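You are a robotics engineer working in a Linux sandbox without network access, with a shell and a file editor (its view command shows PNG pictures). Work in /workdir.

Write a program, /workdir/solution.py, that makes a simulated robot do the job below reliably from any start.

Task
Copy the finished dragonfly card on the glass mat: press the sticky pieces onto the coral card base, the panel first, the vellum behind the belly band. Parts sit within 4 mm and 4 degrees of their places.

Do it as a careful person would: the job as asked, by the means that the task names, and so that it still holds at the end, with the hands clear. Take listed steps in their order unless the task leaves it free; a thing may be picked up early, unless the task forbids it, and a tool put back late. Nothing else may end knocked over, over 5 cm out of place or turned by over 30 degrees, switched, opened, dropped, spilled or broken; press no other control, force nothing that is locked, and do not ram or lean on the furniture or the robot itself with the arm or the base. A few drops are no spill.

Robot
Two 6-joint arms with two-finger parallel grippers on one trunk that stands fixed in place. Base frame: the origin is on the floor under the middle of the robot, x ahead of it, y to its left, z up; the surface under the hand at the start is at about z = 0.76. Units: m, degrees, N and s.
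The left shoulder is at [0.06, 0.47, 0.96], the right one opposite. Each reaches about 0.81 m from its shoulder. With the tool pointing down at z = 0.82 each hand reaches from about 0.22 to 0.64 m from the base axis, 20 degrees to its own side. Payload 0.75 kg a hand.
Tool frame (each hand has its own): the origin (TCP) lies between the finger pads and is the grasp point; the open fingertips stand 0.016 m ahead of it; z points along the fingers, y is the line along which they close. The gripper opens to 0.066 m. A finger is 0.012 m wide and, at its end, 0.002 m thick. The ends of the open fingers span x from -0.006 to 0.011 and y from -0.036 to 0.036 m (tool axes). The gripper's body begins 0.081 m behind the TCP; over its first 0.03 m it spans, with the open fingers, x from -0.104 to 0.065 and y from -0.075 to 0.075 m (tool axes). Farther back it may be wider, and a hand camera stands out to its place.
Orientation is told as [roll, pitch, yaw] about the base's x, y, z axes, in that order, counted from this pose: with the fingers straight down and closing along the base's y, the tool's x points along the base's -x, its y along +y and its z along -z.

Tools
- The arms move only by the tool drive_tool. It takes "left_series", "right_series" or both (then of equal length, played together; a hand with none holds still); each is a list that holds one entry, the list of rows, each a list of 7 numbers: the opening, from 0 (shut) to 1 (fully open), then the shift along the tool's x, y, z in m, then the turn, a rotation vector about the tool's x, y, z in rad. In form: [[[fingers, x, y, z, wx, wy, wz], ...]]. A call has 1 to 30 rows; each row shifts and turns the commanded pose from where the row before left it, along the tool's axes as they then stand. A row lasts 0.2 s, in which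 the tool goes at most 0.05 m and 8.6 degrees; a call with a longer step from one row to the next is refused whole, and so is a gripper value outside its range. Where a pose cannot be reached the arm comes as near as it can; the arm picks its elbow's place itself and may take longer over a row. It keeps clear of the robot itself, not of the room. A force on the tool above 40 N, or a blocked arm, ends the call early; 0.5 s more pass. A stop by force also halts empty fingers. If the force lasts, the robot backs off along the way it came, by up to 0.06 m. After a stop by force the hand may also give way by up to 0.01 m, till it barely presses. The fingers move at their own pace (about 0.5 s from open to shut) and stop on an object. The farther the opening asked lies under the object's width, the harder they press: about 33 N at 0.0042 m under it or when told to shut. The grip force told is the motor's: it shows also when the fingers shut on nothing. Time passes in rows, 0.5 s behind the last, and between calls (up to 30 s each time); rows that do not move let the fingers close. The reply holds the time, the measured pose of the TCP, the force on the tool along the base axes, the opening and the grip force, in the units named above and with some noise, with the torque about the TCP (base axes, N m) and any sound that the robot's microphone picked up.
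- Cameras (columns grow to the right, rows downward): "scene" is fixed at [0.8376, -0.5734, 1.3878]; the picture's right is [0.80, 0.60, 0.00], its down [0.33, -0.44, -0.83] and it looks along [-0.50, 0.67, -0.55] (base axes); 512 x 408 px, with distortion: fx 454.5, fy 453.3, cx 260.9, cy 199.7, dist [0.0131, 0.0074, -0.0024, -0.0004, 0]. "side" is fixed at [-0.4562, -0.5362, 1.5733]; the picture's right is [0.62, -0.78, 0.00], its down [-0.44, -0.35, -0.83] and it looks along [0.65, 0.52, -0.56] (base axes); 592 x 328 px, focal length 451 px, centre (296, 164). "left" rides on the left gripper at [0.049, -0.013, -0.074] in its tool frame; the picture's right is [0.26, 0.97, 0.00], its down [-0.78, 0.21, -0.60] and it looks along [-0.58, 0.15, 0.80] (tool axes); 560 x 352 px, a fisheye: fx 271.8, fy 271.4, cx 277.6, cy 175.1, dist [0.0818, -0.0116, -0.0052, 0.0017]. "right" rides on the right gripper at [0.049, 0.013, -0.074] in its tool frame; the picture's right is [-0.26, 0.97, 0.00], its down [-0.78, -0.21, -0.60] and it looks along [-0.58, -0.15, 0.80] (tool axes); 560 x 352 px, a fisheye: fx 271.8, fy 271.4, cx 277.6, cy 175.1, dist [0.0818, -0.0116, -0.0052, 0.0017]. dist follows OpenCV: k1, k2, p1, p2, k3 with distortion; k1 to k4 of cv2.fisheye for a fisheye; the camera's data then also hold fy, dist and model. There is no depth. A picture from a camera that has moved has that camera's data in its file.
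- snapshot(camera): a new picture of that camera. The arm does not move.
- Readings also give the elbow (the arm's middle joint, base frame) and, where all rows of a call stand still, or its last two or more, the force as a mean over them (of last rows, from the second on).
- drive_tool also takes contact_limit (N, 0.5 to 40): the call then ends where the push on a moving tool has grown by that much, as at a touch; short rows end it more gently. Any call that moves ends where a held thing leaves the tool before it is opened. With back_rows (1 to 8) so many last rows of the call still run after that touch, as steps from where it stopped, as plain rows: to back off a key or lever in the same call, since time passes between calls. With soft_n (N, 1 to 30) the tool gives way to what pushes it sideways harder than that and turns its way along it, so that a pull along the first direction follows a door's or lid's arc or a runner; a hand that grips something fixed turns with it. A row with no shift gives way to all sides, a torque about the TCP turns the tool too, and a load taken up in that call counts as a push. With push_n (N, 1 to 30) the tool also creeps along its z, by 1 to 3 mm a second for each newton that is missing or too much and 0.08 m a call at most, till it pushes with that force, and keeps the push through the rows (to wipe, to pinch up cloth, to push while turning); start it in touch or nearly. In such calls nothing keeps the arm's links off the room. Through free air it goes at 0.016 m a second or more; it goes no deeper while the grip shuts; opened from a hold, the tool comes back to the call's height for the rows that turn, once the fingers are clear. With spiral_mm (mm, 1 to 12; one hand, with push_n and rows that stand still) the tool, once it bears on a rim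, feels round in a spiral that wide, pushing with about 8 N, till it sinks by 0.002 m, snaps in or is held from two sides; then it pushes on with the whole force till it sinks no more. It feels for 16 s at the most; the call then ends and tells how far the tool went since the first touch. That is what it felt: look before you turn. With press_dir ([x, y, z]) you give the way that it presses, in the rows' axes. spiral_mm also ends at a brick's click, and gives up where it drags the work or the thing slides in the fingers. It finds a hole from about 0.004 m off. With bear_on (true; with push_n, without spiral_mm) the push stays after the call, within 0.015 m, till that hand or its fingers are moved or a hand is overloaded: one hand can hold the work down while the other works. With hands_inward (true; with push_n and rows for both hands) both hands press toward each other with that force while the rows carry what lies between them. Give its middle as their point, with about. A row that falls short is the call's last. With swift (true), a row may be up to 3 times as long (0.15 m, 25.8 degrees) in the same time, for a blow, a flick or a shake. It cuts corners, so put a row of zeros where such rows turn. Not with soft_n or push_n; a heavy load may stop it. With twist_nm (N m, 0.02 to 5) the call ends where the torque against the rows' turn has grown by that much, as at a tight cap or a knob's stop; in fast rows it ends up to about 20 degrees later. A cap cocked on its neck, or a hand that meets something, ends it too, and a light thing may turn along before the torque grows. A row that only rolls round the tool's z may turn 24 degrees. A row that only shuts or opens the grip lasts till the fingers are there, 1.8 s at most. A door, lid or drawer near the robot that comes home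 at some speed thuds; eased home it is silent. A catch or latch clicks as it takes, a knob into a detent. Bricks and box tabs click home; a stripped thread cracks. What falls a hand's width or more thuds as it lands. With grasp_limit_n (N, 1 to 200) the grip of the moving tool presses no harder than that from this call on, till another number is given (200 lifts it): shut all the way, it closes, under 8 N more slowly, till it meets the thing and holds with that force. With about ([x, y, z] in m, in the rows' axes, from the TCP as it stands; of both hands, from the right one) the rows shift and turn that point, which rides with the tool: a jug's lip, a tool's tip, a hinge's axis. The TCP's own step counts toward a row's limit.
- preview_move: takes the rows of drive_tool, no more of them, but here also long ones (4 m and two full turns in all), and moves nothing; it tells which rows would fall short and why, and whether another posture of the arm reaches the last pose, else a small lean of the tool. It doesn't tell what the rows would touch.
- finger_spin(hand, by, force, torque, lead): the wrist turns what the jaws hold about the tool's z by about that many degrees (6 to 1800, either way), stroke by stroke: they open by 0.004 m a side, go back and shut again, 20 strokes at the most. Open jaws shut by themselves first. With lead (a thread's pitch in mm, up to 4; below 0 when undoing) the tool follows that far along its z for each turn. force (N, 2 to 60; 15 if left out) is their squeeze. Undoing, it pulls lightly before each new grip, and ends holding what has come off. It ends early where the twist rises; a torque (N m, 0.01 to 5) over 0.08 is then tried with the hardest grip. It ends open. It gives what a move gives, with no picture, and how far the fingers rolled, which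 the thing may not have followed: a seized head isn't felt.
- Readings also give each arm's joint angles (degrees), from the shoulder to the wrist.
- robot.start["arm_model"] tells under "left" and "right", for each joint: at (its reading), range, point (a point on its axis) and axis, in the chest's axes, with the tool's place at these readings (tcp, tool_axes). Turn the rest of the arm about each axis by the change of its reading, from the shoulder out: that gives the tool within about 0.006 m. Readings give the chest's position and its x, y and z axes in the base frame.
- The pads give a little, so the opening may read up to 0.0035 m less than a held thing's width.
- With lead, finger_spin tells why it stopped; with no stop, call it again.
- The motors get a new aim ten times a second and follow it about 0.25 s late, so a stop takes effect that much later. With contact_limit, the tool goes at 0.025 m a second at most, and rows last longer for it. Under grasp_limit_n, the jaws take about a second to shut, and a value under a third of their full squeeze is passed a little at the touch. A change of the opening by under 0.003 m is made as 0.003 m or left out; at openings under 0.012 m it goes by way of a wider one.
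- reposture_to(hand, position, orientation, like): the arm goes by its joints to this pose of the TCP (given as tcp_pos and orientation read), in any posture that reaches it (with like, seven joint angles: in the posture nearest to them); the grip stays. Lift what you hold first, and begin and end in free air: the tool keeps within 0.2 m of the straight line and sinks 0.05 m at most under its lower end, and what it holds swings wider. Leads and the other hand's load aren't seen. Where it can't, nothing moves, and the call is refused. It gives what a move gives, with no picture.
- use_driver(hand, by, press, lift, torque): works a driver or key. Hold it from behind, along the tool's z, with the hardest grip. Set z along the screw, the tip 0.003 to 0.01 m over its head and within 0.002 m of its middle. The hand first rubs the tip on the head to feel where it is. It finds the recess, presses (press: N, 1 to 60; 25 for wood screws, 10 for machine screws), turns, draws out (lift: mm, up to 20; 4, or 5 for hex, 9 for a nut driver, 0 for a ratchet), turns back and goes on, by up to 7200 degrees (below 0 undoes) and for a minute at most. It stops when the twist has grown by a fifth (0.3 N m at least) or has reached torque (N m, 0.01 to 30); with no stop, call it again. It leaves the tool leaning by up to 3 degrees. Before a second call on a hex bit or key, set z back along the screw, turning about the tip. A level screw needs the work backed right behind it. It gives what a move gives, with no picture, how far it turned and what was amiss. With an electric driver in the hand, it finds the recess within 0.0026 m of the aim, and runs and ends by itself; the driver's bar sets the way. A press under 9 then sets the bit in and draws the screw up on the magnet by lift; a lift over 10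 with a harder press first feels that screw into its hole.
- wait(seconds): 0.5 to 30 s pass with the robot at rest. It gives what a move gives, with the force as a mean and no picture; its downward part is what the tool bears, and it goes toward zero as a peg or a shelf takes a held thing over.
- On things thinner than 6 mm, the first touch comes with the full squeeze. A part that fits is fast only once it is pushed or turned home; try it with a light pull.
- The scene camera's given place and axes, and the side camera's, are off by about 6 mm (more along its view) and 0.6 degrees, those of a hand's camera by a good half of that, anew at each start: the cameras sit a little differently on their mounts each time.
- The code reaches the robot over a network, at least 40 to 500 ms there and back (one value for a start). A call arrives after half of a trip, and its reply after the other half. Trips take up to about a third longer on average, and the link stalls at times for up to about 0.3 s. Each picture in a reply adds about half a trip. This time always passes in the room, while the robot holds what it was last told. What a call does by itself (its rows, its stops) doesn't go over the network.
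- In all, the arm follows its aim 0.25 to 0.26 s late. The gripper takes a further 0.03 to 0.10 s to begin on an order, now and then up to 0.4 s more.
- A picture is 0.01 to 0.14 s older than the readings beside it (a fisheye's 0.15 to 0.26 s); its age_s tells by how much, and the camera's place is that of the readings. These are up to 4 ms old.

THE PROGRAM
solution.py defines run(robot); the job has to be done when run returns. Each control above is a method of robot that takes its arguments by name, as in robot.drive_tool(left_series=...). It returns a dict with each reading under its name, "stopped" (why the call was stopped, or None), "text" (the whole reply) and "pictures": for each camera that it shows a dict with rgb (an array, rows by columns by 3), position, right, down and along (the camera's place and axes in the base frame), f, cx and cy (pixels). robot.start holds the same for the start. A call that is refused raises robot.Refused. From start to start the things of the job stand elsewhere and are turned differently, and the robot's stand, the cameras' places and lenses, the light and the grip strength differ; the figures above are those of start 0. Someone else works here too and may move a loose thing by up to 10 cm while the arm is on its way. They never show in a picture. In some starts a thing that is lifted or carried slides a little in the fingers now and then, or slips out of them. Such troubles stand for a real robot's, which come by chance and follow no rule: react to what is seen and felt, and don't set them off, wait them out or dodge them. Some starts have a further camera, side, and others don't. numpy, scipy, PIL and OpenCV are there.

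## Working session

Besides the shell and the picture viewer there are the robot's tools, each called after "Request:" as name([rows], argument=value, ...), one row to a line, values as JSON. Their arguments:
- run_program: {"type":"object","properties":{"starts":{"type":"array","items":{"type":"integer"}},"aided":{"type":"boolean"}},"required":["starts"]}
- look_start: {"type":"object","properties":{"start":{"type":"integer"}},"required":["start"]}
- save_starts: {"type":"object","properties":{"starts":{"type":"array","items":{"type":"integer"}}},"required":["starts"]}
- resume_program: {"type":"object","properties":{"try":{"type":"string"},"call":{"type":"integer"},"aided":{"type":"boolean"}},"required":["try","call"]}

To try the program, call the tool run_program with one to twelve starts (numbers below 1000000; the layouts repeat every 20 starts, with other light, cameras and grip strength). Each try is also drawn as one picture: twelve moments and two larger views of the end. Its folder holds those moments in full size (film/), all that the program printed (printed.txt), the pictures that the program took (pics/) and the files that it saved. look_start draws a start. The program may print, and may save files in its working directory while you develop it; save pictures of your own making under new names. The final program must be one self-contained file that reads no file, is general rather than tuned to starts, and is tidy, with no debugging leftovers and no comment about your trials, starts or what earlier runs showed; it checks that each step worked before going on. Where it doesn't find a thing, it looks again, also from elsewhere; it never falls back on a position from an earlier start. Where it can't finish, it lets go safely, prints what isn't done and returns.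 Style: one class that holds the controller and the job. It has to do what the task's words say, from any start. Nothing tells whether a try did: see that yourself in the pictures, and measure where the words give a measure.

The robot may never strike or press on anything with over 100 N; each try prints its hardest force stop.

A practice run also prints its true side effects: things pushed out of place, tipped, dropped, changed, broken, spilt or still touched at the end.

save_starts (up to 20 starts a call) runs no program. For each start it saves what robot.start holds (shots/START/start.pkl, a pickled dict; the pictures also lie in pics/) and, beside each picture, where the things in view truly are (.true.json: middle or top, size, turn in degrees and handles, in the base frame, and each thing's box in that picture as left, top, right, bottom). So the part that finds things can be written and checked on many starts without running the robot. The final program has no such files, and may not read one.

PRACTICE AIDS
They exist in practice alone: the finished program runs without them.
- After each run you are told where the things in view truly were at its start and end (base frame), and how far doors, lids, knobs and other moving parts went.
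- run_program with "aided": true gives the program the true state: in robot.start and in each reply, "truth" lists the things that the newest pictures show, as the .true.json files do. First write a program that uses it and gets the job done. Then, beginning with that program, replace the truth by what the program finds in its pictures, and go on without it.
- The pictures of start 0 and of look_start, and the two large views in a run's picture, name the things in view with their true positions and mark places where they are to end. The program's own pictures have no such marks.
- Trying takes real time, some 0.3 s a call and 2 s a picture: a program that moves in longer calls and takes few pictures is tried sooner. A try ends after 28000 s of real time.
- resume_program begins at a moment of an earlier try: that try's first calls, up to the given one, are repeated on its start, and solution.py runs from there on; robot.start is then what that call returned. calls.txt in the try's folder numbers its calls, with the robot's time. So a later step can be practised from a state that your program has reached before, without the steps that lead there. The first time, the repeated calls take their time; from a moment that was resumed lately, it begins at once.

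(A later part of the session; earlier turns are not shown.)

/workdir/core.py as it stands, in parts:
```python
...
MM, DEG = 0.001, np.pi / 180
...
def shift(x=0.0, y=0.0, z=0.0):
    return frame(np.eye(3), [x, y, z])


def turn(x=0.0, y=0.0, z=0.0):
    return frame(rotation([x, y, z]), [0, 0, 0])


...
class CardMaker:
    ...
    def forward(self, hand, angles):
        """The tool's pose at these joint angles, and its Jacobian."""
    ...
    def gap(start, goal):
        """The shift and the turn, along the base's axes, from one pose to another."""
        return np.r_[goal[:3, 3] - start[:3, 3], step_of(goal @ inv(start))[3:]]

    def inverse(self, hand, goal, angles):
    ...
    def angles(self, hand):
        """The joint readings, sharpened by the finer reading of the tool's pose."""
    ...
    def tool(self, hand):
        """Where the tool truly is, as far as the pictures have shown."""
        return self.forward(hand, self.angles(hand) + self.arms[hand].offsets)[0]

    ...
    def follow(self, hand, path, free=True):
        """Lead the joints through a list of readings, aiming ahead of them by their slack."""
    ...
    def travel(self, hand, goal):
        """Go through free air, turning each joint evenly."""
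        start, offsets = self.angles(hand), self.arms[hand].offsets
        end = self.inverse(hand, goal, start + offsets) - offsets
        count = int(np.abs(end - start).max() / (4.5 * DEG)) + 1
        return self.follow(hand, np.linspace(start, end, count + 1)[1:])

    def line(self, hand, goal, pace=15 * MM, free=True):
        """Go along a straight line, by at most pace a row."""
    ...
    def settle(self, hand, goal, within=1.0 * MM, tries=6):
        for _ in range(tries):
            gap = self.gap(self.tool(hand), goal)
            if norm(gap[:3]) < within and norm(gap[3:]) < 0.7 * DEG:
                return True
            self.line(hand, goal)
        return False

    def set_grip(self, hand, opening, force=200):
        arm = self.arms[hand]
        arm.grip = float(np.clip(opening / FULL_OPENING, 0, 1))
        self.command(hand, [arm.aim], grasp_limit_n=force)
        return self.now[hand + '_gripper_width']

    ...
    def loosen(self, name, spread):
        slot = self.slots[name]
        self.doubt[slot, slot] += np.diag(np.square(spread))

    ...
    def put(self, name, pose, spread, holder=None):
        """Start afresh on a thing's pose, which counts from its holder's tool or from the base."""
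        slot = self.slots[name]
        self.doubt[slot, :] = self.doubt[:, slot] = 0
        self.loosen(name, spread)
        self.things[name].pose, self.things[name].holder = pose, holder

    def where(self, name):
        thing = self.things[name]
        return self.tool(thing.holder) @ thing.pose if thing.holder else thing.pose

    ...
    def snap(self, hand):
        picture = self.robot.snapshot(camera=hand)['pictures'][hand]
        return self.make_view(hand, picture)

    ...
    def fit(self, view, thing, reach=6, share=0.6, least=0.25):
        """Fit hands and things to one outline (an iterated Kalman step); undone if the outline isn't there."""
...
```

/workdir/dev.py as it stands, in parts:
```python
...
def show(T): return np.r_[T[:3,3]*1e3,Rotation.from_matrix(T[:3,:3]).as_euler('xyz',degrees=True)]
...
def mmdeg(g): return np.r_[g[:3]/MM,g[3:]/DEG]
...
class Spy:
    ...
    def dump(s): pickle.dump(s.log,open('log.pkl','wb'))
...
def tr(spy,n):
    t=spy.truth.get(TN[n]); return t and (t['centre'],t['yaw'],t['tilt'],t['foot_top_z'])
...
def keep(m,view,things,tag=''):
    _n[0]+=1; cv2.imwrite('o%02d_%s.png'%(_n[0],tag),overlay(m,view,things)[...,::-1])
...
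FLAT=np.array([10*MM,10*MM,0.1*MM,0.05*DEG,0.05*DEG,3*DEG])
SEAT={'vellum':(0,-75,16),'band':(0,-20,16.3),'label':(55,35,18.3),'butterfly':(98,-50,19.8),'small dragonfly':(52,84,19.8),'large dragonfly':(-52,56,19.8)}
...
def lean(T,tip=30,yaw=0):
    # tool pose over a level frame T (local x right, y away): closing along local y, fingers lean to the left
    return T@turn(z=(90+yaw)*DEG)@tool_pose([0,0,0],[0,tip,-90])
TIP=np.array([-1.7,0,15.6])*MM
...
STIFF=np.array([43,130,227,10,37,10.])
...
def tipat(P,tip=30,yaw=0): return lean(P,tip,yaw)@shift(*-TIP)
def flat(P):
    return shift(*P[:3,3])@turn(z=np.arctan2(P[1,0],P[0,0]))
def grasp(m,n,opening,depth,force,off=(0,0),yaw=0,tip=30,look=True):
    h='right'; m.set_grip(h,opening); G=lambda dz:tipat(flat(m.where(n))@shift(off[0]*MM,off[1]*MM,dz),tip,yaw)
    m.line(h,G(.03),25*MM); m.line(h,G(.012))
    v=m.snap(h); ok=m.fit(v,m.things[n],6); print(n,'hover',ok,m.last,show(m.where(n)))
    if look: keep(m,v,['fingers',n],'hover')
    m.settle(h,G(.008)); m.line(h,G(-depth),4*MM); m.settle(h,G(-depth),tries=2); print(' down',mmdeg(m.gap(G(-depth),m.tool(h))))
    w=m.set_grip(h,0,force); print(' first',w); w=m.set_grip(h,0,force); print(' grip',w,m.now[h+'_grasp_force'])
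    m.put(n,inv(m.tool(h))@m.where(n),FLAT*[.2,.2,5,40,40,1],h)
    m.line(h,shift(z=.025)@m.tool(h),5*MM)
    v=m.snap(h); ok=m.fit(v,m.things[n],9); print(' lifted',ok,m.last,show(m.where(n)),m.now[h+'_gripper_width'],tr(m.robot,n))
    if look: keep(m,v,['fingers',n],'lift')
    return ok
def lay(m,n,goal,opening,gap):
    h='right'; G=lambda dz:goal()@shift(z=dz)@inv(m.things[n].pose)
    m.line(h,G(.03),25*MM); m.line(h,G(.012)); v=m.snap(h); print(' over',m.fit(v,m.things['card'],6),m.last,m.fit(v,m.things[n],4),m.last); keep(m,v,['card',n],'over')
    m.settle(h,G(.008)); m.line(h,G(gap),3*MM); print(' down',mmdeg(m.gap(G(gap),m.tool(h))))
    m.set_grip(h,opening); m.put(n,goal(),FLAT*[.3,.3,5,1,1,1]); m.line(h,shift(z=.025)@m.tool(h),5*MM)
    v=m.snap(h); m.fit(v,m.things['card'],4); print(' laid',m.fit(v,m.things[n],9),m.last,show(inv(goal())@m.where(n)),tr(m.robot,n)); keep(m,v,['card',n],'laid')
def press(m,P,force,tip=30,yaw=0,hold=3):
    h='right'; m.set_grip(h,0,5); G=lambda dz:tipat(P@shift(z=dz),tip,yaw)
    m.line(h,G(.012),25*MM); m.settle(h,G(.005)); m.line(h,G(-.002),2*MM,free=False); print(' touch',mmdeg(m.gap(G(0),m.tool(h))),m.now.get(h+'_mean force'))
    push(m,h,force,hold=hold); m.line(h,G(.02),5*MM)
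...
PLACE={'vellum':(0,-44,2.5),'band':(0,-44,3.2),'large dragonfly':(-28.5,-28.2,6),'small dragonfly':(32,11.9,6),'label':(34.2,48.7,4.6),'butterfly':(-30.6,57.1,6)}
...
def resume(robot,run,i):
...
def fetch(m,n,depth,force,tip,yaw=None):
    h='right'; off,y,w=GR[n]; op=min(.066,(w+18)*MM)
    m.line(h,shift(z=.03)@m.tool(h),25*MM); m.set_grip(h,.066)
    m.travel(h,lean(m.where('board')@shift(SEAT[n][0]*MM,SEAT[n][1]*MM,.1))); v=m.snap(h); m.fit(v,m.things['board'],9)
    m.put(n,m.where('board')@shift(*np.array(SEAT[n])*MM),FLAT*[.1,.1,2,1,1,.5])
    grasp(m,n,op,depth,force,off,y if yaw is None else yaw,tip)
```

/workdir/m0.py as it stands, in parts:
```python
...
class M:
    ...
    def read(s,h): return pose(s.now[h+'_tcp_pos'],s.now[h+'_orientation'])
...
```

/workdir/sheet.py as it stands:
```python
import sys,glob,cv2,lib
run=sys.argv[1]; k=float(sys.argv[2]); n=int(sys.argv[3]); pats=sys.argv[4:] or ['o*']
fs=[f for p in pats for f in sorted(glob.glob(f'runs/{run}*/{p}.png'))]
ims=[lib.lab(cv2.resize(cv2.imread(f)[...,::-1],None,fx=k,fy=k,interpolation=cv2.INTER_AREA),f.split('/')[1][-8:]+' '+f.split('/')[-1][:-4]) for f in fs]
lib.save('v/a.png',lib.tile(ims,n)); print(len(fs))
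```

Request:
run_program(starts=[0], aided=true)

```text
start 0: the program ran to its end; ended at 40 s after 27 calls; force stops 0; side effects: none; picture: runs/022_start0/film.png
truly, at the start (base frame, m): embossed coral panel middle [0.377, 0.284, 0.799], turned -90.0 degrees; vellum strip middle [0.296, -0.127, 0.782], turned -95.0 degrees; pearled belly band middle [0.351, -0.132, 0.783], turned -95.0 degrees; sentiment label middle [0.401, -0.192, 0.783], turned -95.0 degrees; die-cut butterfly middle [0.312, -0.227, 0.784], turned -95.0 degrees; small dragonfly middle [0.45, -0.194, 0.784], turned -95.0 degrees; large dragonfly middle [0.432, -0.088, 0.784], turned -95.0 degrees; topper board middle [0.371, -0.134, 0.771], turned -95.0 degrees; coral card base middle [0.385, 0.1, 0.777], turned -90.0 degrees; card platform middle [0.385, 0.1, 0.769], turned -90.0 degrees; yellow blending tool middle [0.56, -0.255, 0.796], turned -90.0 degrees; pink dye pad lid middle [0.586, -0.105, 0.778], turned -67.0 degrees; pink dye ink pad middle [0.586, -0.105, 0.773], turned -67.0 degrees; coral dye pad lid middle [0.602, -0.143, 0.778], turned -67.0 degrees; panel board middle [0.377, 0.284, 0.779], turned -90.0 degrees; coral dye ink pad middle [0.602, -0.143, 0.773], turned -67.0 degrees
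truly, at the end (base frame, m): embossed coral panel middle [0.377, 0.284, 0.799], turned -90.0 degrees; vellum strip middle [0.297, -0.128, 0.782], turned -95.0 degrees; pearled belly band middle [0.352, -0.133, 0.783], turned -95.0 degrees; sentiment label middle [0.402, -0.192, 0.783], turned -95.0 degrees; die-cut butterfly middle [0.313, -0.228, 0.784], turned -95.0 degrees; small dragonfly middle [0.451, -0.194, 0.784], turned -95.0 degrees; large dragonfly middle [0.432, -0.088, 0.784], turned -95.0 degrees; topper board middle [0.372, -0.134, 0.771], turned -95.0 degrees; panel board middle [0.377, 0.284, 0.779], turned -90.0 degrees; yellow blending tool middle [0.56, -0.255, 0.796], turned -90.0 degrees; wooden stamp middle [0.535, -0.355, 0.772], turned -82.0 degrees; coral card base middle [0.385, 0.1, 0.777], turned -90.0 degrees; card platform middle [0.385, 0.1, 0.769], turned -90.0 degrees; pink dye pad lid middle [0.586, -0.105, 0.778], turned -67.0 degrees; coral dye pad lid middle [0.602, -0.143, 0.778], turned -67.0 degrees; coral dye ink pad middle [0.602, -0.143, 0.773], turned -67.0 degrees
fingers True (92, 102, 102)
board 0.32142800092697144 True (88, 89, 176) [ 364.72 -133.17  766.      0.      0.    -95.24]
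TRY True (133, 134, 148)
 down [-0.14 -0.48 -0.08  0.08  0.    0.05]
   1.8 0.0268 ([0.297, -0.127, 0.783], -95.0, 0, [0.782, 0.783]) ([0.372, -0.134, 0.771], -95.0, 0, [0.76, 0.782])
   4.9 0.0268 ([0.297, -0.128, 0.784], -95.0, 2, [0.782, 0.786]) ([0.372, -0.134, 0.771], -95.0, 0, [0.76, 0.782])
   6.0 0.0268 ([0.297, -0.128, 0.784], -95.0, 0, [0.782, 0.786]) ([0.372, -0.134, 0.771], -95.0, 0, [0.76, 0.782])
   9.3 0.0268 ([0.297, -0.127, 0.785], -95.0, 0, [0.782, 0.789]) ([0.372, -0.134, 0.771], -95.0, 0, [0.76, 0.782])
STOPPED 26 stopped in row 3 (right hand): the held thing left the tool; the commanded pose is now the measured one
   14.0 0.0061 ([0.297, -0.128, 0.782], -95.0, 0, [0.782, 0.783]) ([0.372, -0.134, 0.771], -95.0, 0, [0.76, 0.782])
```

```bash
cd /workdir; python sheet.py 022 0.42 4
```

```text
6
```

View /workdir/v/a.png

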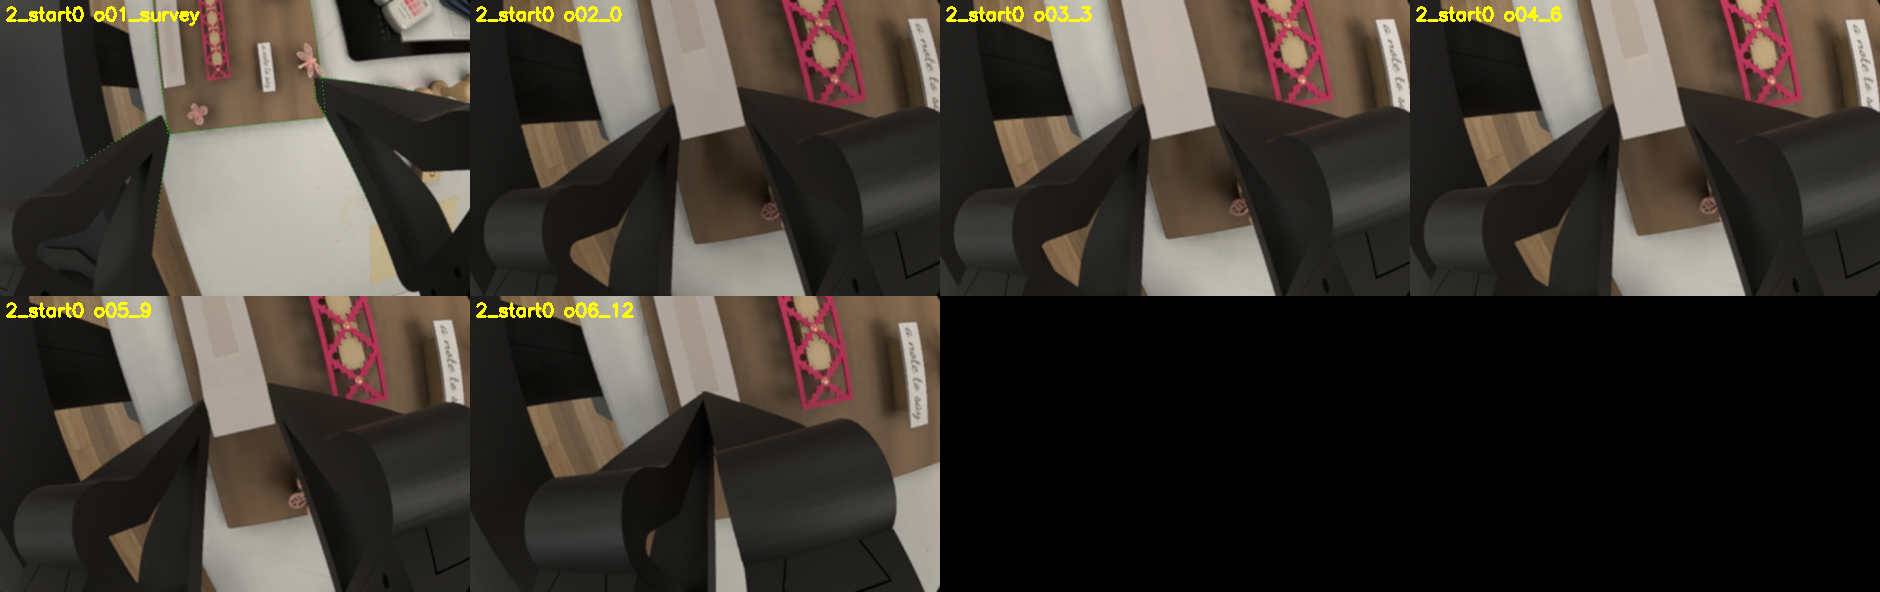

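```bash
cd /workdir; python - <<'E'
s=open('dev.py').read()
s=s.replace("m.line(h,G(-depth),4*MM); m.settle(h,G(-depth),tries=2); print(' down',mmdeg(m.gap(G(-depth),m.tool(h))))\n    w=m.set_grip(h,0,force); print(' first',w); w=m.set_grip(h,0,force); print(' grip',w,m.now[h+'_grasp_force'])",
"m.line(h,G(-depth-under),4*MM); m.settle(h,G(-depth-under),tries=2)\n    if under: m.line(h,G(-depth),1*MM)\n    print(' down',mmdeg(m.gap(G(-depth),m.tool(h))))\n    w=m.set_grip(h,0,force); print(' grip',w,m.now[h+'_grasp_force'],mmdeg(m.gap(G(-depth),m.tool(h))))")
s=s.replace("def grasp(m,n,opening,depth,force,off=(0,0),yaw=0,tip=30,look=True):","def grasp(m,n,opening,depth,force,off=(0,0),yaw=0,tip=30,look=True,under=0):")
s=s.replace("grasp(m,n,op,depth,force,off,y if yaw is None else yaw,tip)","grasp(m,n,op,depth,force,off,y if yaw is None else yaw,tip,under=.003); print(' board',tr(m.robot,'board'))\n    return tr(m.robot,'board')[2]==0 and m.now[h+'_gripper_width']>(w-3)*MM")
open('dev.py','w').write(s)
E
cat > e17.py <<'E'
def run(robot):
    spy,m=resume(robot,'019',68); h='right'
    try:
        press(m,flat(m.where('panel')),14,35,hold=10); m.snap(h); print('pressed',tr(spy,'panel'),tr(spy,'card'))
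        n='vellum'; goal=lambda:m.where('card')@shift(*np.array(PLACE[n])*MM)
        if fetch(m,n,.004,3,30):
            lay(m,n,goal,.04,.004)
            press(m,flat(m.where(n)),10,30,hold=10); m.snap(h); print(' PRESSED',tr(spy,n))
        else: m.line(h,shift(z=-.021)@m.tool(h),4*MM); m.set_grip(h,.05)
        n='label'; fetch(m,n,.002,5,33)
        for F in (8,14):
            lay(m,n,goal,.026,.001)
            press(m,flat(m.where(n)),F,33,hold=15); m.snap(h); print(' PRESSED',F,tr(spy,n),tr(spy,'card'))
            grasp(m,n,.032,.002,4,tip=33,look=False); print(tr(spy,'card'))
            if tr(spy,n)[0][2]<.79 or tr(spy,'card')[2]>0: print('STUCK'); break
    finally: spy.dump()
E
cat core.py dev.py e17.py > solution.py
```

```text
(no output)
```

Request:
resume_program(try="019_start0", call=68, aided=true)

```text
start 0: the program ran to its end; ended at 300 s after 104 calls; force stops 0; side effects: dc words is still touched; picture: runs/023_start0/film.png
truly, at the start (base frame, m): embossed coral panel middle [0.377, 0.284, 0.799], turned -90.0 degrees; vellum strip middle [0.296, -0.127, 0.782], turned -95.0 degrees; pearled belly band middle [0.351, -0.132, 0.783], turned -95.0 degrees; sentiment label middle [0.401, -0.192, 0.783], turned -95.0 degrees; die-cut butterfly middle [0.312, -0.227, 0.784], turned -95.0 degrees; small dragonfly middle [0.45, -0.194, 0.784], turned -95.0 degrees; large dragonfly middle [0.432, -0.088, 0.784], turned -95.0 degrees; topper board middle [0.371, -0.134, 0.771], turned -95.0 degrees; coral card base middle [0.385, 0.1, 0.777], turned -90.0 degrees; card platform middle [0.385, 0.1, 0.769], turned -90.0 degrees; yellow blending tool middle [0.56, -0.255, 0.796], turned -90.0 degrees; pink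 dye pad lid middle [0.586, -0.105, 0.778], turned -67.0 degrees; pink dye ink pad middle [0.586, -0.105, 0.773], turned -67.0 degrees; coral dye pad lid middle [0.602, -0.143, 0.778], turned -67.0 degrees; panel board middle [0.377, 0.284, 0.779], turned -90.0 degrees; coral dye ink pad middle [0.602, -0.143, 0.773], turned -67.0 degrees
truly, at the end (base frame, m): embossed coral panel middle [0.386, 0.098, 0.779], turned -90.0 degrees; vellum strip middle [0.298, -0.128, 0.782], turned -95.0 degrees; pearled belly band middle [0.353, -0.133, 0.783], turned -95.0 degrees; sentiment label middle [0.431, 0.062, 0.81], turned -89.0 degrees; die-cut butterfly middle [0.314, -0.228, 0.784], turned -95.0 degrees; small dragonfly middle [0.452, -0.195, 0.784], turned -95.0 degrees; large dragonfly middle [0.433, -0.088, 0.784], turned -95.0 degrees; coral card base middle [0.385, 0.099, 0.777], turned -90.0 degrees; card platform middle [0.385, 0.099, 0.769], turned -90.0 degrees; topper board middle [0.373, -0.135, 0.771], turned -95.0 degrees; orange card flap middle [0.634, 0.026, 0.768], turned to -0.0 degrees (shut 0.0, open 178.0); pink dye pad lid middle [0.586, -0.105, 0.778], turned -67.0 degrees; pink dye ink pad middle [0.586, -0.105, 0.773], turned -67.0 degrees; panel board middle [0.377, 0.284, 0.779], turned -90.0 degrees; orange greeting card middle [0.676, 0.012, 0.767], turned -112.0 degrees; coral dye pad lid middle [0.602, -0.143, 0.778], turned -67.0 degrees
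truly, parts that move: orange card flap turns from 0 (shut) to 178 (open) degrees: -0 at the start, -0 to -0 on the way, -0 at the end
e (138, 138, 148) [ 300.08 -128.38  781.99    0.     -0.01  -95.35]
 down [ 1.32 -0.48 -0.68  0.02 -0.12 -0.2 ]
 grip 0.0268 3.7 [ 0.96  0.35  1.23  0.33 -0.35 -0.01]
STOPPED 90 stopped in row 5 (right hand): the held thing left the tool; the commanded pose is now the measured one
 lifted False (33, 66, 148) [ 302.72 -127.41  804.19    0.39    0.3   -95.55] 0.0 ([0.298, -0.128, 0.782], -95.0, 0, [0.782, 0.783])
 board ([0.373, -0.134, 0.771], -95.0, 0, [0.76, 0.782])
label hover True (113, 113, 113) [ 405.06 -193.55  784.28    0.     -0.    -95.23]
 down [ 0.06  0.09 -0.79 -0.03 -0.04 -0.04]
 grip 0.0127 6.6 [ 0.2   0.37  0.48  0.16 -0.26  0.11]
 lifted False (38, 73, 113) [ 405.95 -193.77  808.7     0.33   -0.03  -95.61] 0.0127 ([0.404, -0.192, 0.809], -96.0, 1, [0.807, 0.81])
 board ([0.373, -0.135, 0.771], -95.0, 0, [0.76, 0.782])
 over True (59, 59, 156) True (67, 72, 113)
 down [-1.2  -1.73 -2.58 -0.33  0.05  0.21]
 laid True (113, 113, 113) [ 1.84 -1.31  0.05 -0.    0.    0.23] ([0.432, 0.063, 0.781], -90.0, 0, [0.78, 0.782])
 touch [ 1.3  -0.05  0.33  0.1  -0.11 -0.25] None
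 push 8 [ 0.    2.28  0.74 -3.28  0.74  0.  ] moved [-0.12  0.01 -0.3  -0.89 -1.44  1.01] [0.72, 2.69, 19.0]
 PRESSED 8 ([0.432, 0.063, 0.781], -90.0, 0, [0.78, 0.782]) ([0.385, 0.099, 0.777], -90.0, 0, [0.776, 0.778])
label hover True (113, 113, 113) [434.46  61.59 782.67  -0.    -0.   -89.92]
 down [-0.52 -0.07 -0.09 -0.08  0.06  0.07]
 grip 0.0131 4.0 [-0.65  1.28 -0.32  0.08 -0.01  0.09]
 lifted True (50, 71, 113) [434.39  62.94 809.09   0.11   1.09 -89.83] 0.0131 ([0.432, 0.065, 0.808], -90.0, 1, [0.806, 0.809])
([0.386, 0.099, 0.777], -90.0, 0, [0.776, 0.778])
 over True (58, 58, 156) True (69, 72, 113)
 down [ 0.   -0.58 -0.17 -0.03  0.12 -0.1 ]
 laid True (113, 113, 113) [ 0.43 -0.54  0.14  0.   -0.    0.08] ([0.434, 0.065, 0.781], -90.0, 0, [0.78, 0.782])
 touch [-0.19 -0.23 -0.02  0.01  0.1   0.12] None
 push 14 [ 0.    3.99  1.29 -5.8   1.29  0.  ] moved [-0.64 -0.78 -0.7  -1.98 -2.56  1.76] [5.84, 10.64, 27.85]
 PRESSED 14 ([0.431, 0.061, 0.781], -90.0, 0, [0.78, 0.782]) ([0.385, 0.099, 0.777], -90.0, 0, [0.776, 0.778])
label hover True (85, 113, 113) [435.3   63.24 782.73  -0.    -0.   -89.98]
 down [-0.23 -0.2  -0.41  0.04  0.13 -0.16]
 grip 0.0129 4.0 [-1.43 -0.34 -1.22 -0.05  0.22  0.09]
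 lifted False (36, 67, 113) [435.94  64.9  811.     0.3    0.67 -90.05] 0.0129 ([0.431, 0.062, 0.809], -89.0, 1, [0.808, 0.811])
([0.385, 0.099, 0.777], -90.0, 0, [0.776, 0.778])
```

```bash
cd /workdir; head -n 16 runs/023*/printed.txt | cut -c1-180
```

```text
resumed; differs by [0. 0. 0.]
 touch [-0.23  0.87  0.96  0.16 -0.03  0.09] None
 push 14 [ 0.    4.03  1.32 -5.35  1.47  0.  ] moved [-0.16  0.27 -0.4  -1.35 -2.61  1.59] [4.16, 9.74, 28.41]
pressed ([0.386, 0.098, 0.779], -90.0, 0, [0.778, 0.78]) ([0.385, 0.099, 0.777], -90.0, 0, [0.776, 0.778])
vellum hover True (138, 138, 148) [ 300.08 -128.38  781.99    0.     -0.01  -95.35]
 down [ 1.32 -0.48 -0.68  0.02 -0.12 -0.2 ]
 grip 0.0268 3.7 [ 0.96  0.35  1.23  0.33 -0.35 -0.01]
STOPPED 90 stopped in row 5 (right hand): the held thing left the tool; the commanded pose is now the measured one
 lifted False (33, 66, 148) [ 302.72 -127.41  804.19    0.39    0.3   -95.55] 0.0 ([0.298, -0.128, 0.782], -95.0, 0, [0.782, 0.783])
 board ([0.373, -0.134, 0.771], -95.0, 0, [0.76, 0.782])
label hover True (113, 113, 113) [ 405.06 -193.55  784.28    0.     -0.    -95.23]
 down [ 0.06  0.09 -0.79 -0.03 -0.04 -0.04]
 grip 0.0127 6.6 [ 0.2   0.37  0.48  0.16 -0.26  0.11]
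 lifted False (38, 73, 113) [ 405.95 -193.77  808.7     0.33   -0.03  -95.61] 0.0127 ([0.404, -0.192, 0.809], -96.0, 1, [0.807, 0.81])
 board ([0.373, -0.135, 0.771], -95.0, 0, [0.76, 0.782])
 over True (59, 59, 156) True (67, 72, 113)
```

```bash
cd /workdir; cat >> dev.py <<'E'
def gauge(m,h):
    a=m.arms[h]; q=m.angles(h); qa=m.inverse(h,a.aim,q); T,J=m.forward(h,q+a.offsets)
    F=np.array([0,0,1.]); per=J.T@np.r_[F,np.cross(T[:3,:3]@TIP,F)]/STIFF
    return np.degrees(qa-q), np.degrees(per)
E
cat > e18.py <<'E'
def run(robot):
    spy,m=resume(robot,'019',68); h='right'
    try:
        n='label'; fetch(m,n,.002,5,33); goal=lambda:m.where('card')@shift(*np.array(PLACE[n])*MM)
        for F in (0,10):
            lay(m,n,goal,.026,.001)
            if F: press(m,flat(m.where(n)),F,33,hold=15)
            m.set_grip(h,.032); G=lambda dz:tipat(flat(m.where(n))@shift(0,0,dz),33)
            m.line(h,G(.012)); v=m.snap(h); m.fit(v,m.things[n],6); m.settle(h,G(.006)); m.line(h,G(-.002),3*MM); m.settle(h,G(-.002),tries=2); m.set_grip(h,0,8)
            m.put(n,inv(m.tool(h))@m.where(n),FLAT*[.2,.2,5,40,40,1],h); T=m.tool(h); q=m.angles(h); e=m.inverse(h,shift(z=.012)@T,q)-m.arms[h].offsets
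            for k in range(1,11):
                m.follow(h,[q+(e-q)*k/10],free=False); g,per=gauge(m,h); print(F,k,round((m.tool(h)-T)[2,3]*1e3,1),g[1:5],m.now['right_ft_force'][2],m.now[h+'_gripper_width'])
            print(per); m.line(h,shift(z=.025)@T)
        lay(m,n,goal,.026,.001)
        n='vellum'; m.line(h,shift(z=.03)@m.tool(h),25*MM); m.set_grip(h,.045)
        m.travel(h,lean(m.where('board')@shift(SEAT[n][0]*MM,SEAT[n][1]*MM,.1))); v=m.snap(h); m.fit(v,m.things['board'],9)
        m.put(n,m.where('board')@shift(*np.array(SEAT[n])*MM),FLAT*[.1,.1,2,1,1,.5])
        force,depth=5,.010
        G=lambda dz,x=.047:tipat(flat(m.where(n))@shift(x,0,dz))
        m.line(h,G(.03,0),25*MM); m.line(h,G(.012,0)); v=m.snap(h); print('TRY',m.fit(v,m.things[n],9),m.last)
        m.line(h,G(.012)); m.settle(h,G(.008)); m.line(h,G(-depth),4*MM); m.settle(h,G(-depth),tries=2); print(' down',mmdeg(m.gap(G(-depth),m.tool(h))))
        m.set_grip(h,0,force)
        for dz in (0,3,6,9,12,16,20,25,30,40,50):
            if dz: m.line(h,G(dz*MM-depth,.047-dz**2/200*MM),2*MM,free=False)
            v=m.snap(h); keep(m,v,[],'v'+str(dz)); print('  ',round((m.tool(h)[2,3]-G(-depth)[2,3])*1e3,1),gauge(m,h)[0][3].round(2),m.now[h+'_gripper_width'],tr(spy,n),tr(spy,'board'))
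            if m.now[h+'_gripper_width']<.024 or tr(spy,'board')[2]>5: break
        print(gauge(m,h)[1])
    finally: spy.dump()
E
cat core.py dev.py e18.py > solution.py
```

```text
(no output)
```

Request:
resume_program(try="019_start0", call=68, aided=true)

```text
start 0: the program ran to its end; ended at 326 s after 131 calls; force stops 0; side effects: dc vellum is still touched; picture: runs/024_start0/film.png
truly, at the start (base frame, m): embossed coral panel middle [0.377, 0.284, 0.799], turned -90.0 degrees; vellum strip middle [0.296, -0.127, 0.782], turned -95.0 degrees; pearled belly band middle [0.351, -0.132, 0.783], turned -95.0 degrees; sentiment label middle [0.401, -0.192, 0.783], turned -95.0 degrees; die-cut butterfly middle [0.312, -0.227, 0.784], turned -95.0 degrees; small dragonfly middle [0.45, -0.194, 0.784], turned -95.0 degrees; large dragonfly middle [0.432, -0.088, 0.784], turned -95.0 degrees; topper board middle [0.371, -0.134, 0.771], turned -95.0 degrees; coral card base middle [0.385, 0.1, 0.777], turned -90.0 degrees; card platform middle [0.385, 0.1, 0.769], turned -90.0 degrees; yellow blending tool middle [0.56, -0.255, 0.796], turned -90.0 degrees; pink dye pad lid middle [0.586, -0.105, 0.778], turned -67.0 degrees; pink dye ink pad middle [0.586, -0.105, 0.773], turned -67.0 degrees; coral dye pad lid middle [0.602, -0.143, 0.778], turned -67.0 degrees; panel board middle [0.377, 0.284, 0.779], turned -90.0 degrees; coral dye ink pad middle [0.602, -0.143, 0.773], turned -67.0 degrees
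truly, at the end (base frame, m): embossed coral panel middle [0.386, 0.099, 0.779], turned -90.0 degrees; vellum strip middle [0.298, -0.125, 0.806], turned -96.0 degrees; pearled belly band middle [0.351, -0.132, 0.783], turned -95.0 degrees; sentiment label middle [0.432, 0.065, 0.781], turned -90.0 degrees; die-cut butterfly middle [0.313, -0.228, 0.784], turned -95.0 degrees; small dragonfly middle [0.45, -0.194, 0.784], turned -95.0 degrees; large dragonfly middle [0.432, -0.088, 0.784], turned -95.0 degrees; topper board middle [0.371, -0.134, 0.771], turned -95.0 degrees; panel board middle [0.377, 0.284, 0.779], turned -90.0 degrees; yellow blending tool middle [0.56, -0.255, 0.796], turned -90.0 degrees; coral card base middle [0.385, 0.1, 0.777], turned -90.0 degrees; card platform middle [0.385, 0.1, 0.769], turned -90.0 degrees; pink dye pad lid middle [0.586, -0.105, 0.778], turned -67.0 degrees; pink dye ink pad middle [0.586, -0.105, 0.773], turned -67.0 degrees; wooden stamp middle [0.535, -0.355, 0.772], turned -82.0 degrees; coral dye pad lid middle [0.602, -0.143, 0.778], turned -67.0 degrees
truly, parts that move: orange card flap turns from 0 (shut) to 178 (open) degrees: -0 at the start, -0 to -0 on the way, -0 at the end
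 True (58, 72, 113)
 down [ 0.05 -1.16 -0.34 -0.19  0.35 -0.03]
 laid True (113, 113, 113) [ 0.95 -0.26  0.2  -0.    0.    0.08] ([0.434, 0.065, 0.781], -90.0, 0, [0.78, 0.782])
 touch [ 0.74  0.27  0.42 -0.02 -0.25 -0.14] None
 push 10 [ 0.    2.86  0.92 -4.05  0.96  0.  ] moved [-0.28 -0.93 -0.55 -1.01 -1.45  1.04] [4.23, 8.2, 23.14]
10 1 2.1 [-3.28 -0.22  0.35  0.15] -5.7 0.0127
10 2 -0.1 [-0.82 -0.09  0.38  0.07] 3.6 0.0127
10 3 1.8 [-3.73  0.19  0.16 -0.24] -5.5 0.0127
10 4 2.1 [-3.67  0.52  0.32  0.11] -6.5 0.0127
10 5 5.1 [-3.73  0.37  0.21 -0.45] -5.4 0.0127
10 6 6.1 [-3.6   0.73  0.37 -0.37] -5.5 0.0127
10 7 5.8 [-3.71  0.66  0.29 -0.33] -6.2 0.0127
10 8 7.5 [-3.49  0.33  0.23 -0.24] -5.5 0.0127
10 9 11.0 [-3.48  0.02  0.1  -0.15] -5.6 0.0127
10 10 11.5 [-3.5  -0.03  0.41  0.11] -5.9 0.0127
[ 0.   -0.29 -0.09  0.41 -0.1  -0.  ]
 over True (56, 58, 156) True (56, 69, 113)
 down [-0.9  -0.9  -0.21 -0.25  0.12 -0.09]
 laid True (113, 113, 113) [ 1.04 -1.48  0.19 -0.    0.    0.17] ([0.432, 0.065, 0.781], -90.0, 0, [0.78, 0.782])
TRY True (137, 138, 148)
 down [-0.92  0.11 -0.33  0.12 -0.01 -0.14]
   -1.9 -0.53 0.0268 ([0.296, -0.128, 0.782], -95.0, 0, [0.782, 0.783]) ([0.371, -0.134, 0.771], -95.0, 0, [0.76, 0.782])
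   2.6 0.21 0.0268 ([0.297, -0.127, 0.784], -95.0, 0, [0.782, 0.787]) ([0.371, -0.134, 0.771], -95.0, 0, [0.76, 0.782])
   8.3 -0.63 0.0268 ([0.299, -0.126, 0.787], -95.0, 11, [0.781, 0.793]) ([0.371, -0.134, 0.771], -95.0, 0, [0.76, 0.782])
   10.1 -1.01 0.0268 ([0.299, -0.126, 0.787], -96.0, 12, [0.78, 0.795]) ([0.371, -0.134, 0.771], -95.0, 0, [0.76, 0.782])
   13.4 -0.71 0.0268 ([0.299, -0.126, 0.789], -96.0, 15, [0.779, 0.798]) ([0.371, -0.134, 0.771], -95.0, 0, [0.76, 0.782])
   16.9 0.07 0.0268 ([0.297, -0.125, 0.79], -95.0, 17, [0.778, 0.801]) ([0.371, -0.134, 0.771], -95.0, 0, [0.76, 0.782])
   20.2 -0.45 0.0268 ([0.298, -0.126, 0.791], -95.0, 20, [0.777, 0.805]) ([0.371, -0.134, 0.771], -95.0, 0, [0.76, 0.782])
   25.6 -0.41 0.0268 ([0.298, -0.126, 0.793], -95.0, 24, [0.776, 0.81]) ([0.371, -0.134, 0.771], -95.0, 0, [0.76, 0.782])
   30.1 -0.77 0.0268 ([0.297, -0.126, 0.795], -95.0, 27, [0.776, 0.815]) ([0.371, -0.134, 0.771], -95.0, 0, [0.76, 0.782])
   39.9 -0.84 0.0268 ([0.298, -0.126, 0.8], -96.0, 35, [0.775, 0.824]) ([0.371, -0.134, 0.771], -95.0, 0, [0.76, 0.782])
   51.3 -0.25 0.0268 ([0.298, -0.125, 0.806], -96.0, 43, [0.776, 0.836]) ([0.371, -0.134, 0.771], -95.0, 0, [0.76, 0.782])
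[ 0.   -0.17 -0.07  0.26 -0.01 -0.  ]
```

```bash
cd /workdir; grep -E "^(0|10) " runs/024*/printed.txt | cut -c1-180; python sheet.py 024 0.42 4 'o*_v*'
```

```text
0 1 1.6 [-3.2   0.26  0.03 -0.36] -5.6 0.0127
0 2 2.2 [-3.28  0.35  0.28 -0.36] -5.2 0.0127
0 3 2.7 [-3.36  0.34  0.2  -0.26] -5.0 0.0127
0 4 3.2 [-3.43  0.36  0.27 -0.23] -6.1 0.0127
0 5 4.0 [-3.47  0.35  0.26 -0.14] -5.9 0.0127
0 6 4.5 [-3.54  0.41  0.35 -0.24] -5.5 0.0127
0 7 5.1 [-3.61  0.41  0.29 -0.17] -6.8 0.0127
0 8 7.3 [-3.51  0.4   0.22 -0.3 ] -6.5 0.0127
0 9 8.5 [-3.5   0.36  0.19 -0.16] -6.0 0.0127
0 10 9.8 [-3.47  0.3   0.19 -0.05] -6.9 0.0127
10 1 2.1 [-3.28 -0.22  0.35  0.15] -5.7 0.0127
10 2 -0.1 [-0.82 -0.09  0.38  0.07] 3.6 0.0127
10 3 1.8 [-3.73  0.19  0.16 -0.24] -5.5 0.0127
10 4 2.1 [-3.67  0.52  0.32  0.11] -6.5 0.0127
10 5 5.1 [-3.73  0.37  0.21 -0.45] -5.4 0.0127
10 6 6.1 [-3.6   0.73  0.37 -0.37] -5.5 0.0127
10 7 5.8 [-3.71  0.66  0.29 -0.33] -6.2 0.0127
10 8 7.5 [-3.49  0.33  0.23 -0.24] -5.5 0.0127
10 9 11.0 [-3.48  0.02  0.1  -0.15] -5.6 0.0127
10 10 11.5 [-3.5  -0.03  0.41  0.11] -5.9 0.0127
11
```

View /workdir/v/a.png

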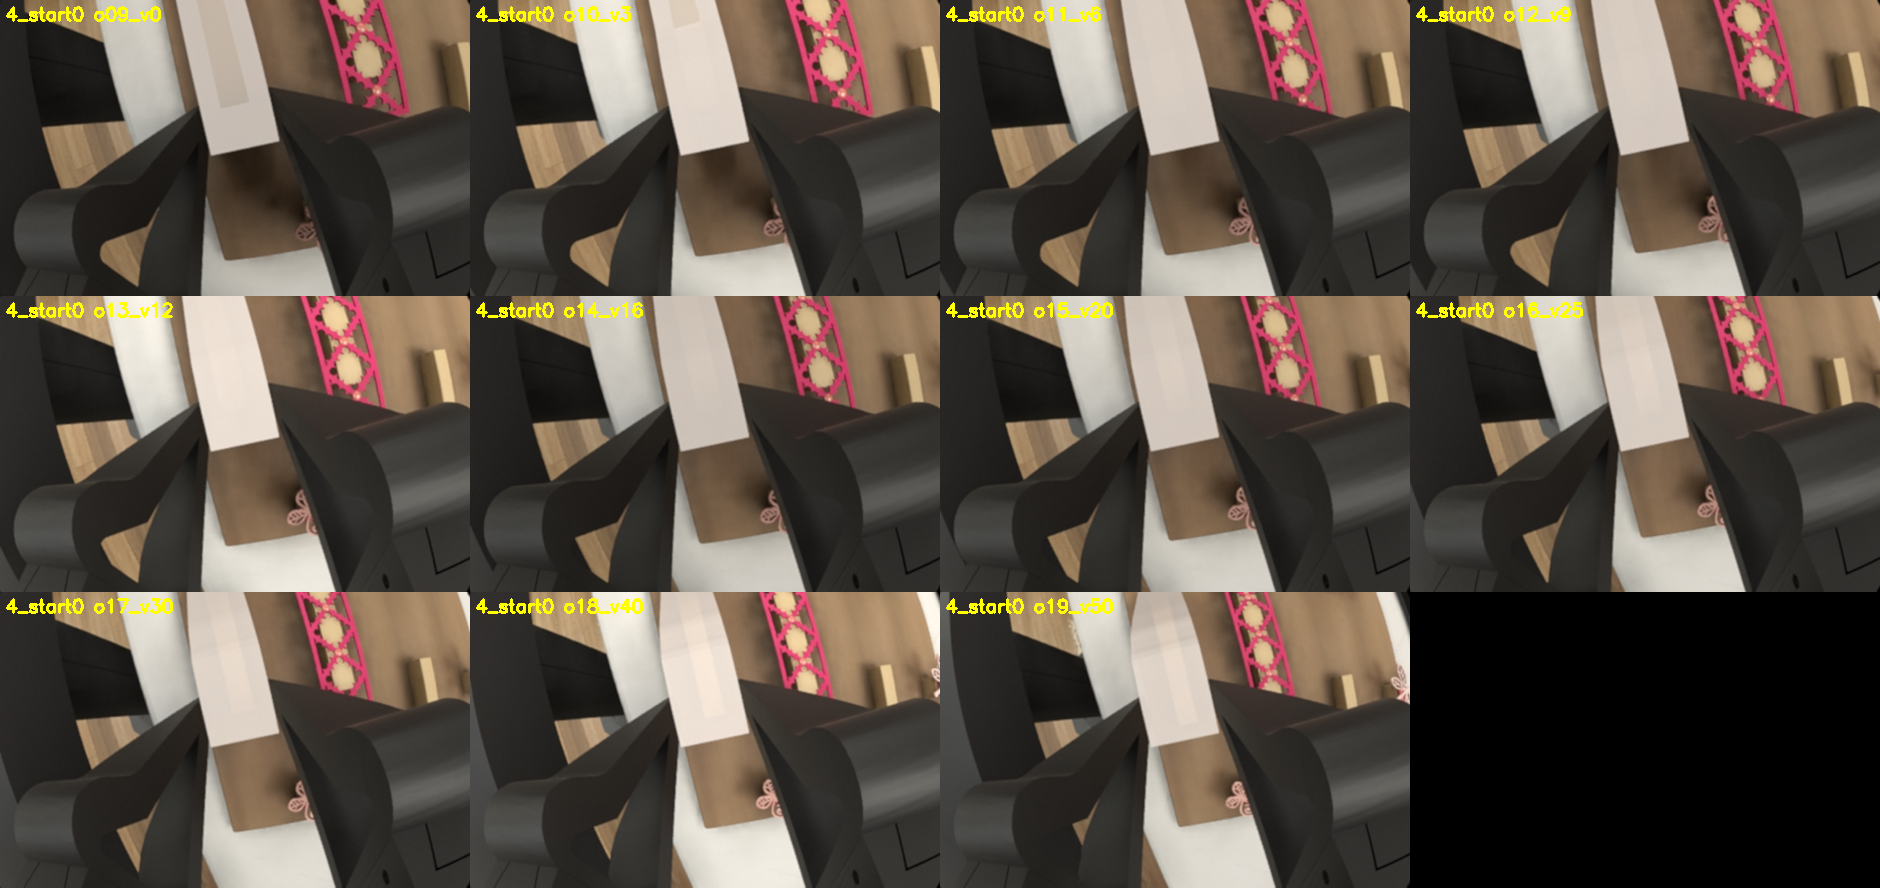

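```bash
cd /workdir; cat > e19.py <<'E'
def run(robot):
    spy,m=resume(robot,'019',68); h='right'
    def state(tag,*ns):
        v=m.snap(h); m.loosen('card',FLAT*[.3,.3,1,1,1,.3]); ok=[m.fit(v,m.things['card'],9)]
        for n in ns: m.loosen(n,FLAT*[.3,.3,1,1,1,.3]); ok.append(m.fit(v,m.things[n],9))
        print(tag,ok,tr(spy,'card')[:2],[(tr(spy,n)[:2],show(inv(m.where('card'))@m.where(n))[[0,1,5]]) for n in ns])
    try:
        m.set_grip(h,0,5); G=lambda x,dz:tipat(flat(m.where('card'))@shift(x,0,dz),20)
        m.line(h,G(.07,.02)); state('before','panel'); m.settle(h,G(.072,.008)); m.line(h,G(.072,-.0005),3*MM); m.settle(h,G(.072,-.0005),tries=2)
        m.line(h,G(.070,-.0003),1*MM); m.line(h,G(.07,.02)); state('card pushed?','panel')
        m.settle(h,G(.07,.006)); m.line(h,G(.07,.0008),2*MM); m.settle(h,G(.07,.0008),.5*MM,tries=3); print(mmdeg(m.gap(G(.07,.0008),m.tool(h))))
        m.line(h,G(.061,.0008),1*MM,free=False); print(mmdeg(m.gap(G(.061,.0008),m.tool(h))),gauge(m,h)[0]); m.line(h,G(.07,.02)); state('panel pushed','panel')
        n='label'; fetch(m,n,.002,5,33); goal=lambda:m.where('card')@shift(*np.array(PLACE[n])*MM)
        lay(m,n,goal,.026,.001); press(m,flat(m.where(n)),10,33,hold=15)
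        m.set_grip(h,.032); G=lambda dz,y=0:tipat(flat(m.where(n))@shift(0,y,dz),33)
        m.line(h,G(.012)); state('pressed','panel',n); m.settle(h,G(.006)); m.line(h,G(-.0015),3*MM); m.settle(h,G(-.0015),tries=2)
        m.line(h,G(-.0015,.014),1*MM,free=False); print(mmdeg(m.gap(G(-.0015,.014),m.tool(h)))); m.line(h,G(.015,.005)); state('label pushed','panel',n)
        n='vellum'; m.line(h,shift(z=.03)@m.tool(h),25*MM); m.set_grip(h,.045)
        m.travel(h,lean(m.where('board')@shift(SEAT[n][0]*MM,SEAT[n][1]*MM,.1))); v=m.snap(h); m.fit(v,m.things['board'],9)
        m.put(n,m.where('board')@shift(*np.array(SEAT[n])*MM),FLAT*[.1,.1,2,1,1,.5])
        for x,steps in ((0,((0,5),(0,10),(0,15),(3,15),(6,15),(10,15))),(.015,((3,0),(6,0),(10,0),(15,0),(25,0)))):
            depth=.007; G=lambda dz,r=0:tipat(flat(m.where(n))@shift(x,.0055,dz)@turn(x=-r*DEG)@shift(0,-.0055,-depth))
            m.line(h,G(.03),25*MM); m.line(h,G(.019)); m.loosen(n,FLAT*[.3,.3,1,1,1,1]); v=m.snap(h); print('TRY',x,m.fit(v,m.things[n],9),m.last)
            m.settle(h,G(.015)); m.line(h,G(0),4*MM); m.settle(h,G(0),tries=2); m.set_grip(h,0,4)
            for dz,r in steps:
                m.line(h,G(dz*MM,r),3*MM,free=False)
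                v=m.snap(h); keep(m,v,[],'v'+str(dz)); print('  ',dz,r,round((m.tool(h)[2,3]-G(0,r)[2,3])*1e3,1),m.now[h+'_gripper_width'],tr(spy,n),tr(spy,'board')[2:])
                if m.now[h+'_gripper_width']<.024: break
            m.line(h,G(0),3*MM); m.set_grip(h,.045); m.line(h,G(.03),5*MM)
    finally: spy.dump()
E
cat core.py dev.py e19.py > solution.py
```

```text
(no output)
```

Request:
resume_program(try="019_start0", call=68, aided=true)

```text
start 0: the program ran to its end; ended at 314 s after 116 calls; force stops 0; side effects: none; picture: runs/025_start0/film.png
truly, at the start (base frame, m): embossed coral panel middle [0.377, 0.284, 0.799], turned -90.0 degrees; vellum strip middle [0.296, -0.127, 0.782], turned -95.0 degrees; pearled belly band middle [0.351, -0.132, 0.783], turned -95.0 degrees; sentiment label middle [0.401, -0.192, 0.783], turned -95.0 degrees; die-cut butterfly middle [0.312, -0.227, 0.784], turned -95.0 degrees; small dragonfly middle [0.45, -0.194, 0.784], turned -95.0 degrees; large dragonfly middle [0.432, -0.088, 0.784], turned -95.0 degrees; topper board middle [0.371, -0.134, 0.771], turned -95.0 degrees; coral card base middle [0.385, 0.1, 0.777], turned -90.0 degrees; card platform middle [0.385, 0.1, 0.769], turned -90.0 degrees; yellow blending tool middle [0.56, -0.255, 0.796], turned -90.0 degrees; pink dye pad lid middle [0.586, -0.105, 0.778], turned -67.0 degrees; pink dye ink pad middle [0.586, -0.105, 0.773], turned -67.0 degrees; coral dye pad lid middle [0.602, -0.143, 0.778], turned -67.0 degrees; panel board middle [0.377, 0.284, 0.779], turned -90.0 degrees; coral dye ink pad middle [0.602, -0.143, 0.773], turned -67.0 degrees
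truly, at the end (base frame, m): embossed coral panel middle [0.386, 0.099, 0.779], turned -90.0 degrees; vellum strip middle [0.295, -0.129, 0.782], turned -95.0 degrees; pearled belly band middle [0.35, -0.135, 0.783], turned -95.0 degrees; sentiment label middle [0.44, 0.065, 0.781], turned -90.0 degrees; die-cut butterfly middle [0.311, -0.23, 0.784], turned -95.0 degrees; small dragonfly middle [0.449, -0.196, 0.784], turned -95.0 degrees; large dragonfly middle [0.43, -0.09, 0.784], turned -95.0 degrees; topper board middle [0.37, -0.137, 0.771], turned -95.0 degrees; panel board middle [0.377, 0.284, 0.779], turned -90.0 degrees; coral card base middle [0.385, 0.1, 0.777], turned -90.0 degrees; card platform middle [0.385, 0.1, 0.769], turned -90.0 degrees; yellow blending tool middle [0.56, -0.255, 0.796], turned -90.0 degrees; pink dye pad lid middle [0.586, -0.105, 0.778], turned -67.0 degrees; pink dye ink pad middle [0.586, -0.105, 0.773], turned -67.0 degrees; coral dye pad lid middle [0.602, -0.143, 0.778], turned -67.0 degrees; coral dye ink pad middle [0.602, -0.143, 0.773], turned -67.0 degrees
truly, parts that move: orange card flap turns from 0 (shut) to 178 (open) degrees: -0 at the start, -0 to -0 on the way, -0 at the end
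7], -90.0) [(([0.386, 0.099, 0.779], -90.0), array([ 4.9 , -2.41, -0.01]))]
[-0.15 -0.09 -0.12  0.04 -0.14 -0.13]
[ 1.92 -3.21  0.29  0.06 -0.07 -0.26] [ 0.5   0.17 -1.57 -0.01  0.46  0.34]
panel pushed [True, True] ([0.385, 0.101, 0.777], -90.0) [(([0.386, 0.1, 0.779], -90.0), array([ 5.  , -2.65, -0.03]))]
label hover True (113, 113, 113) [ 405.55 -193.37  784.44    0.     -0.    -95.41]
 down [ 0.62  0.99  1.14  0.12 -0.27 -0.16]
 grip 0.0127 6.8 [-0.63  1.73  1.7   0.1  -0.14  0.06]
 lifted False (39, 70, 113) [ 407.57 -192.4   810.92    0.43    0.11  -95.7 ] 0.0127 ([0.403, -0.19, 0.81], -95.0, 0, [0.809, 0.812])
 board ([0.371, -0.134, 0.771], -95.0, 0, [0.76, 0.782])
 over True (61, 61, 156) True (69, 71, 113)
 down [-0.45 -0.   -0.81 -0.16  0.   -0.01]
 laid True (113, 113, 113) [ 0.28 -0.78  0.48 -0.01 -0.    0.08] ([0.433, 0.066, 0.781], -90.0, 0, [0.78, 0.782])
 touch [ 0.91  1.15  0.51  0.3  -0.15  0.04] None
 push 10 [ 0.    2.87  0.93 -4.11  0.96  0.  ] moved [ 0.07 -0.03 -0.51 -1.28 -1.8   1.12] [-3.18, 1.35, 22.17]
pressed [True, False, True] ([0.385, 0.1, 0.777], -90.0) [(([0.386, 0.099, 0.779], -90.0), array([ 4.69, -2.29,  0.05])), (([0.433, 0.066, 0.781], -90.0), array([34.48, 48.03,  0.13]))]
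[ 1.73  0.28  0.48  0.46 -0.4  -0.16]
label pushed [True, False, False] ([0.385, 0.1, 0.777], -90.0) [(([0.386, 0.099, 0.779], -90.0), array([ 4.76, -2.47,  0.14])), (([0.44, 0.065, 0.781], -90.0), array([34.47, 47.9 ,  0.22]))]
TRY 0 True (136, 137, 148)
   0 5 -0.8 0.0268 ([0.297, -0.127, 0.782], -95.0, 0, [0.782, 0.783]) (0, [0.76, 0.782])
   0 10 -1.1 0.0266 ([0.297, -0.127, 0.782], -95.0, 0, [0.781, 0.783]) (0, [0.76, 0.782])
   0 15 -0.2 0.026 ([0.297, -0.127, 0.782], -95.0, 0, [0.781, 0.783]) (0, [0.76, 0.782])
   3 15 1.3 0.0262 ([0.296, -0.129, 0.784], -95.0, 0, [0.783, 0.784]) (0, [0.76, 0.784])
   6 15 4.3 0.0262 ([0.297, -0.128, 0.787], -95.0, 1, [0.785, 0.788]) (1, [0.76, 0.787])
   10 15 7.8 0.0264 ([0.295, -0.129, 0.79], -95.0, 3, [0.789, 0.791]) (3, [0.76, 0.791])
TRY 0.015 True (119, 119, 148)
   3 0 0.9 0.0268 ([0.295, -0.129, 0.782], -95.0, 0, [0.781, 0.783]) (0, [0.76, 0.782])
   6 0 5.2 0.0268 ([0.296, -0.13, 0.784], -95.0, 1, [0.779, 0.789]) (0, [0.76, 0.782])
   10 0 10.7 0.0268 ([0.298, -0.128, 0.784], -95.0, 1, [0.775, 0.793]) (0, [0.76, 0.782])
   15 0 15.2 0.0268 ([0.297, -0.131, 0.786], -95.0, 1, [0.775, 0.797]) (0, [0.76, 0.782])
   25 0 23.7 0.0268 ([0.295, -0.134, 0.792], -95.0, 1, [0.779, 0.806]) (0, [0.76, 0.782])
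```

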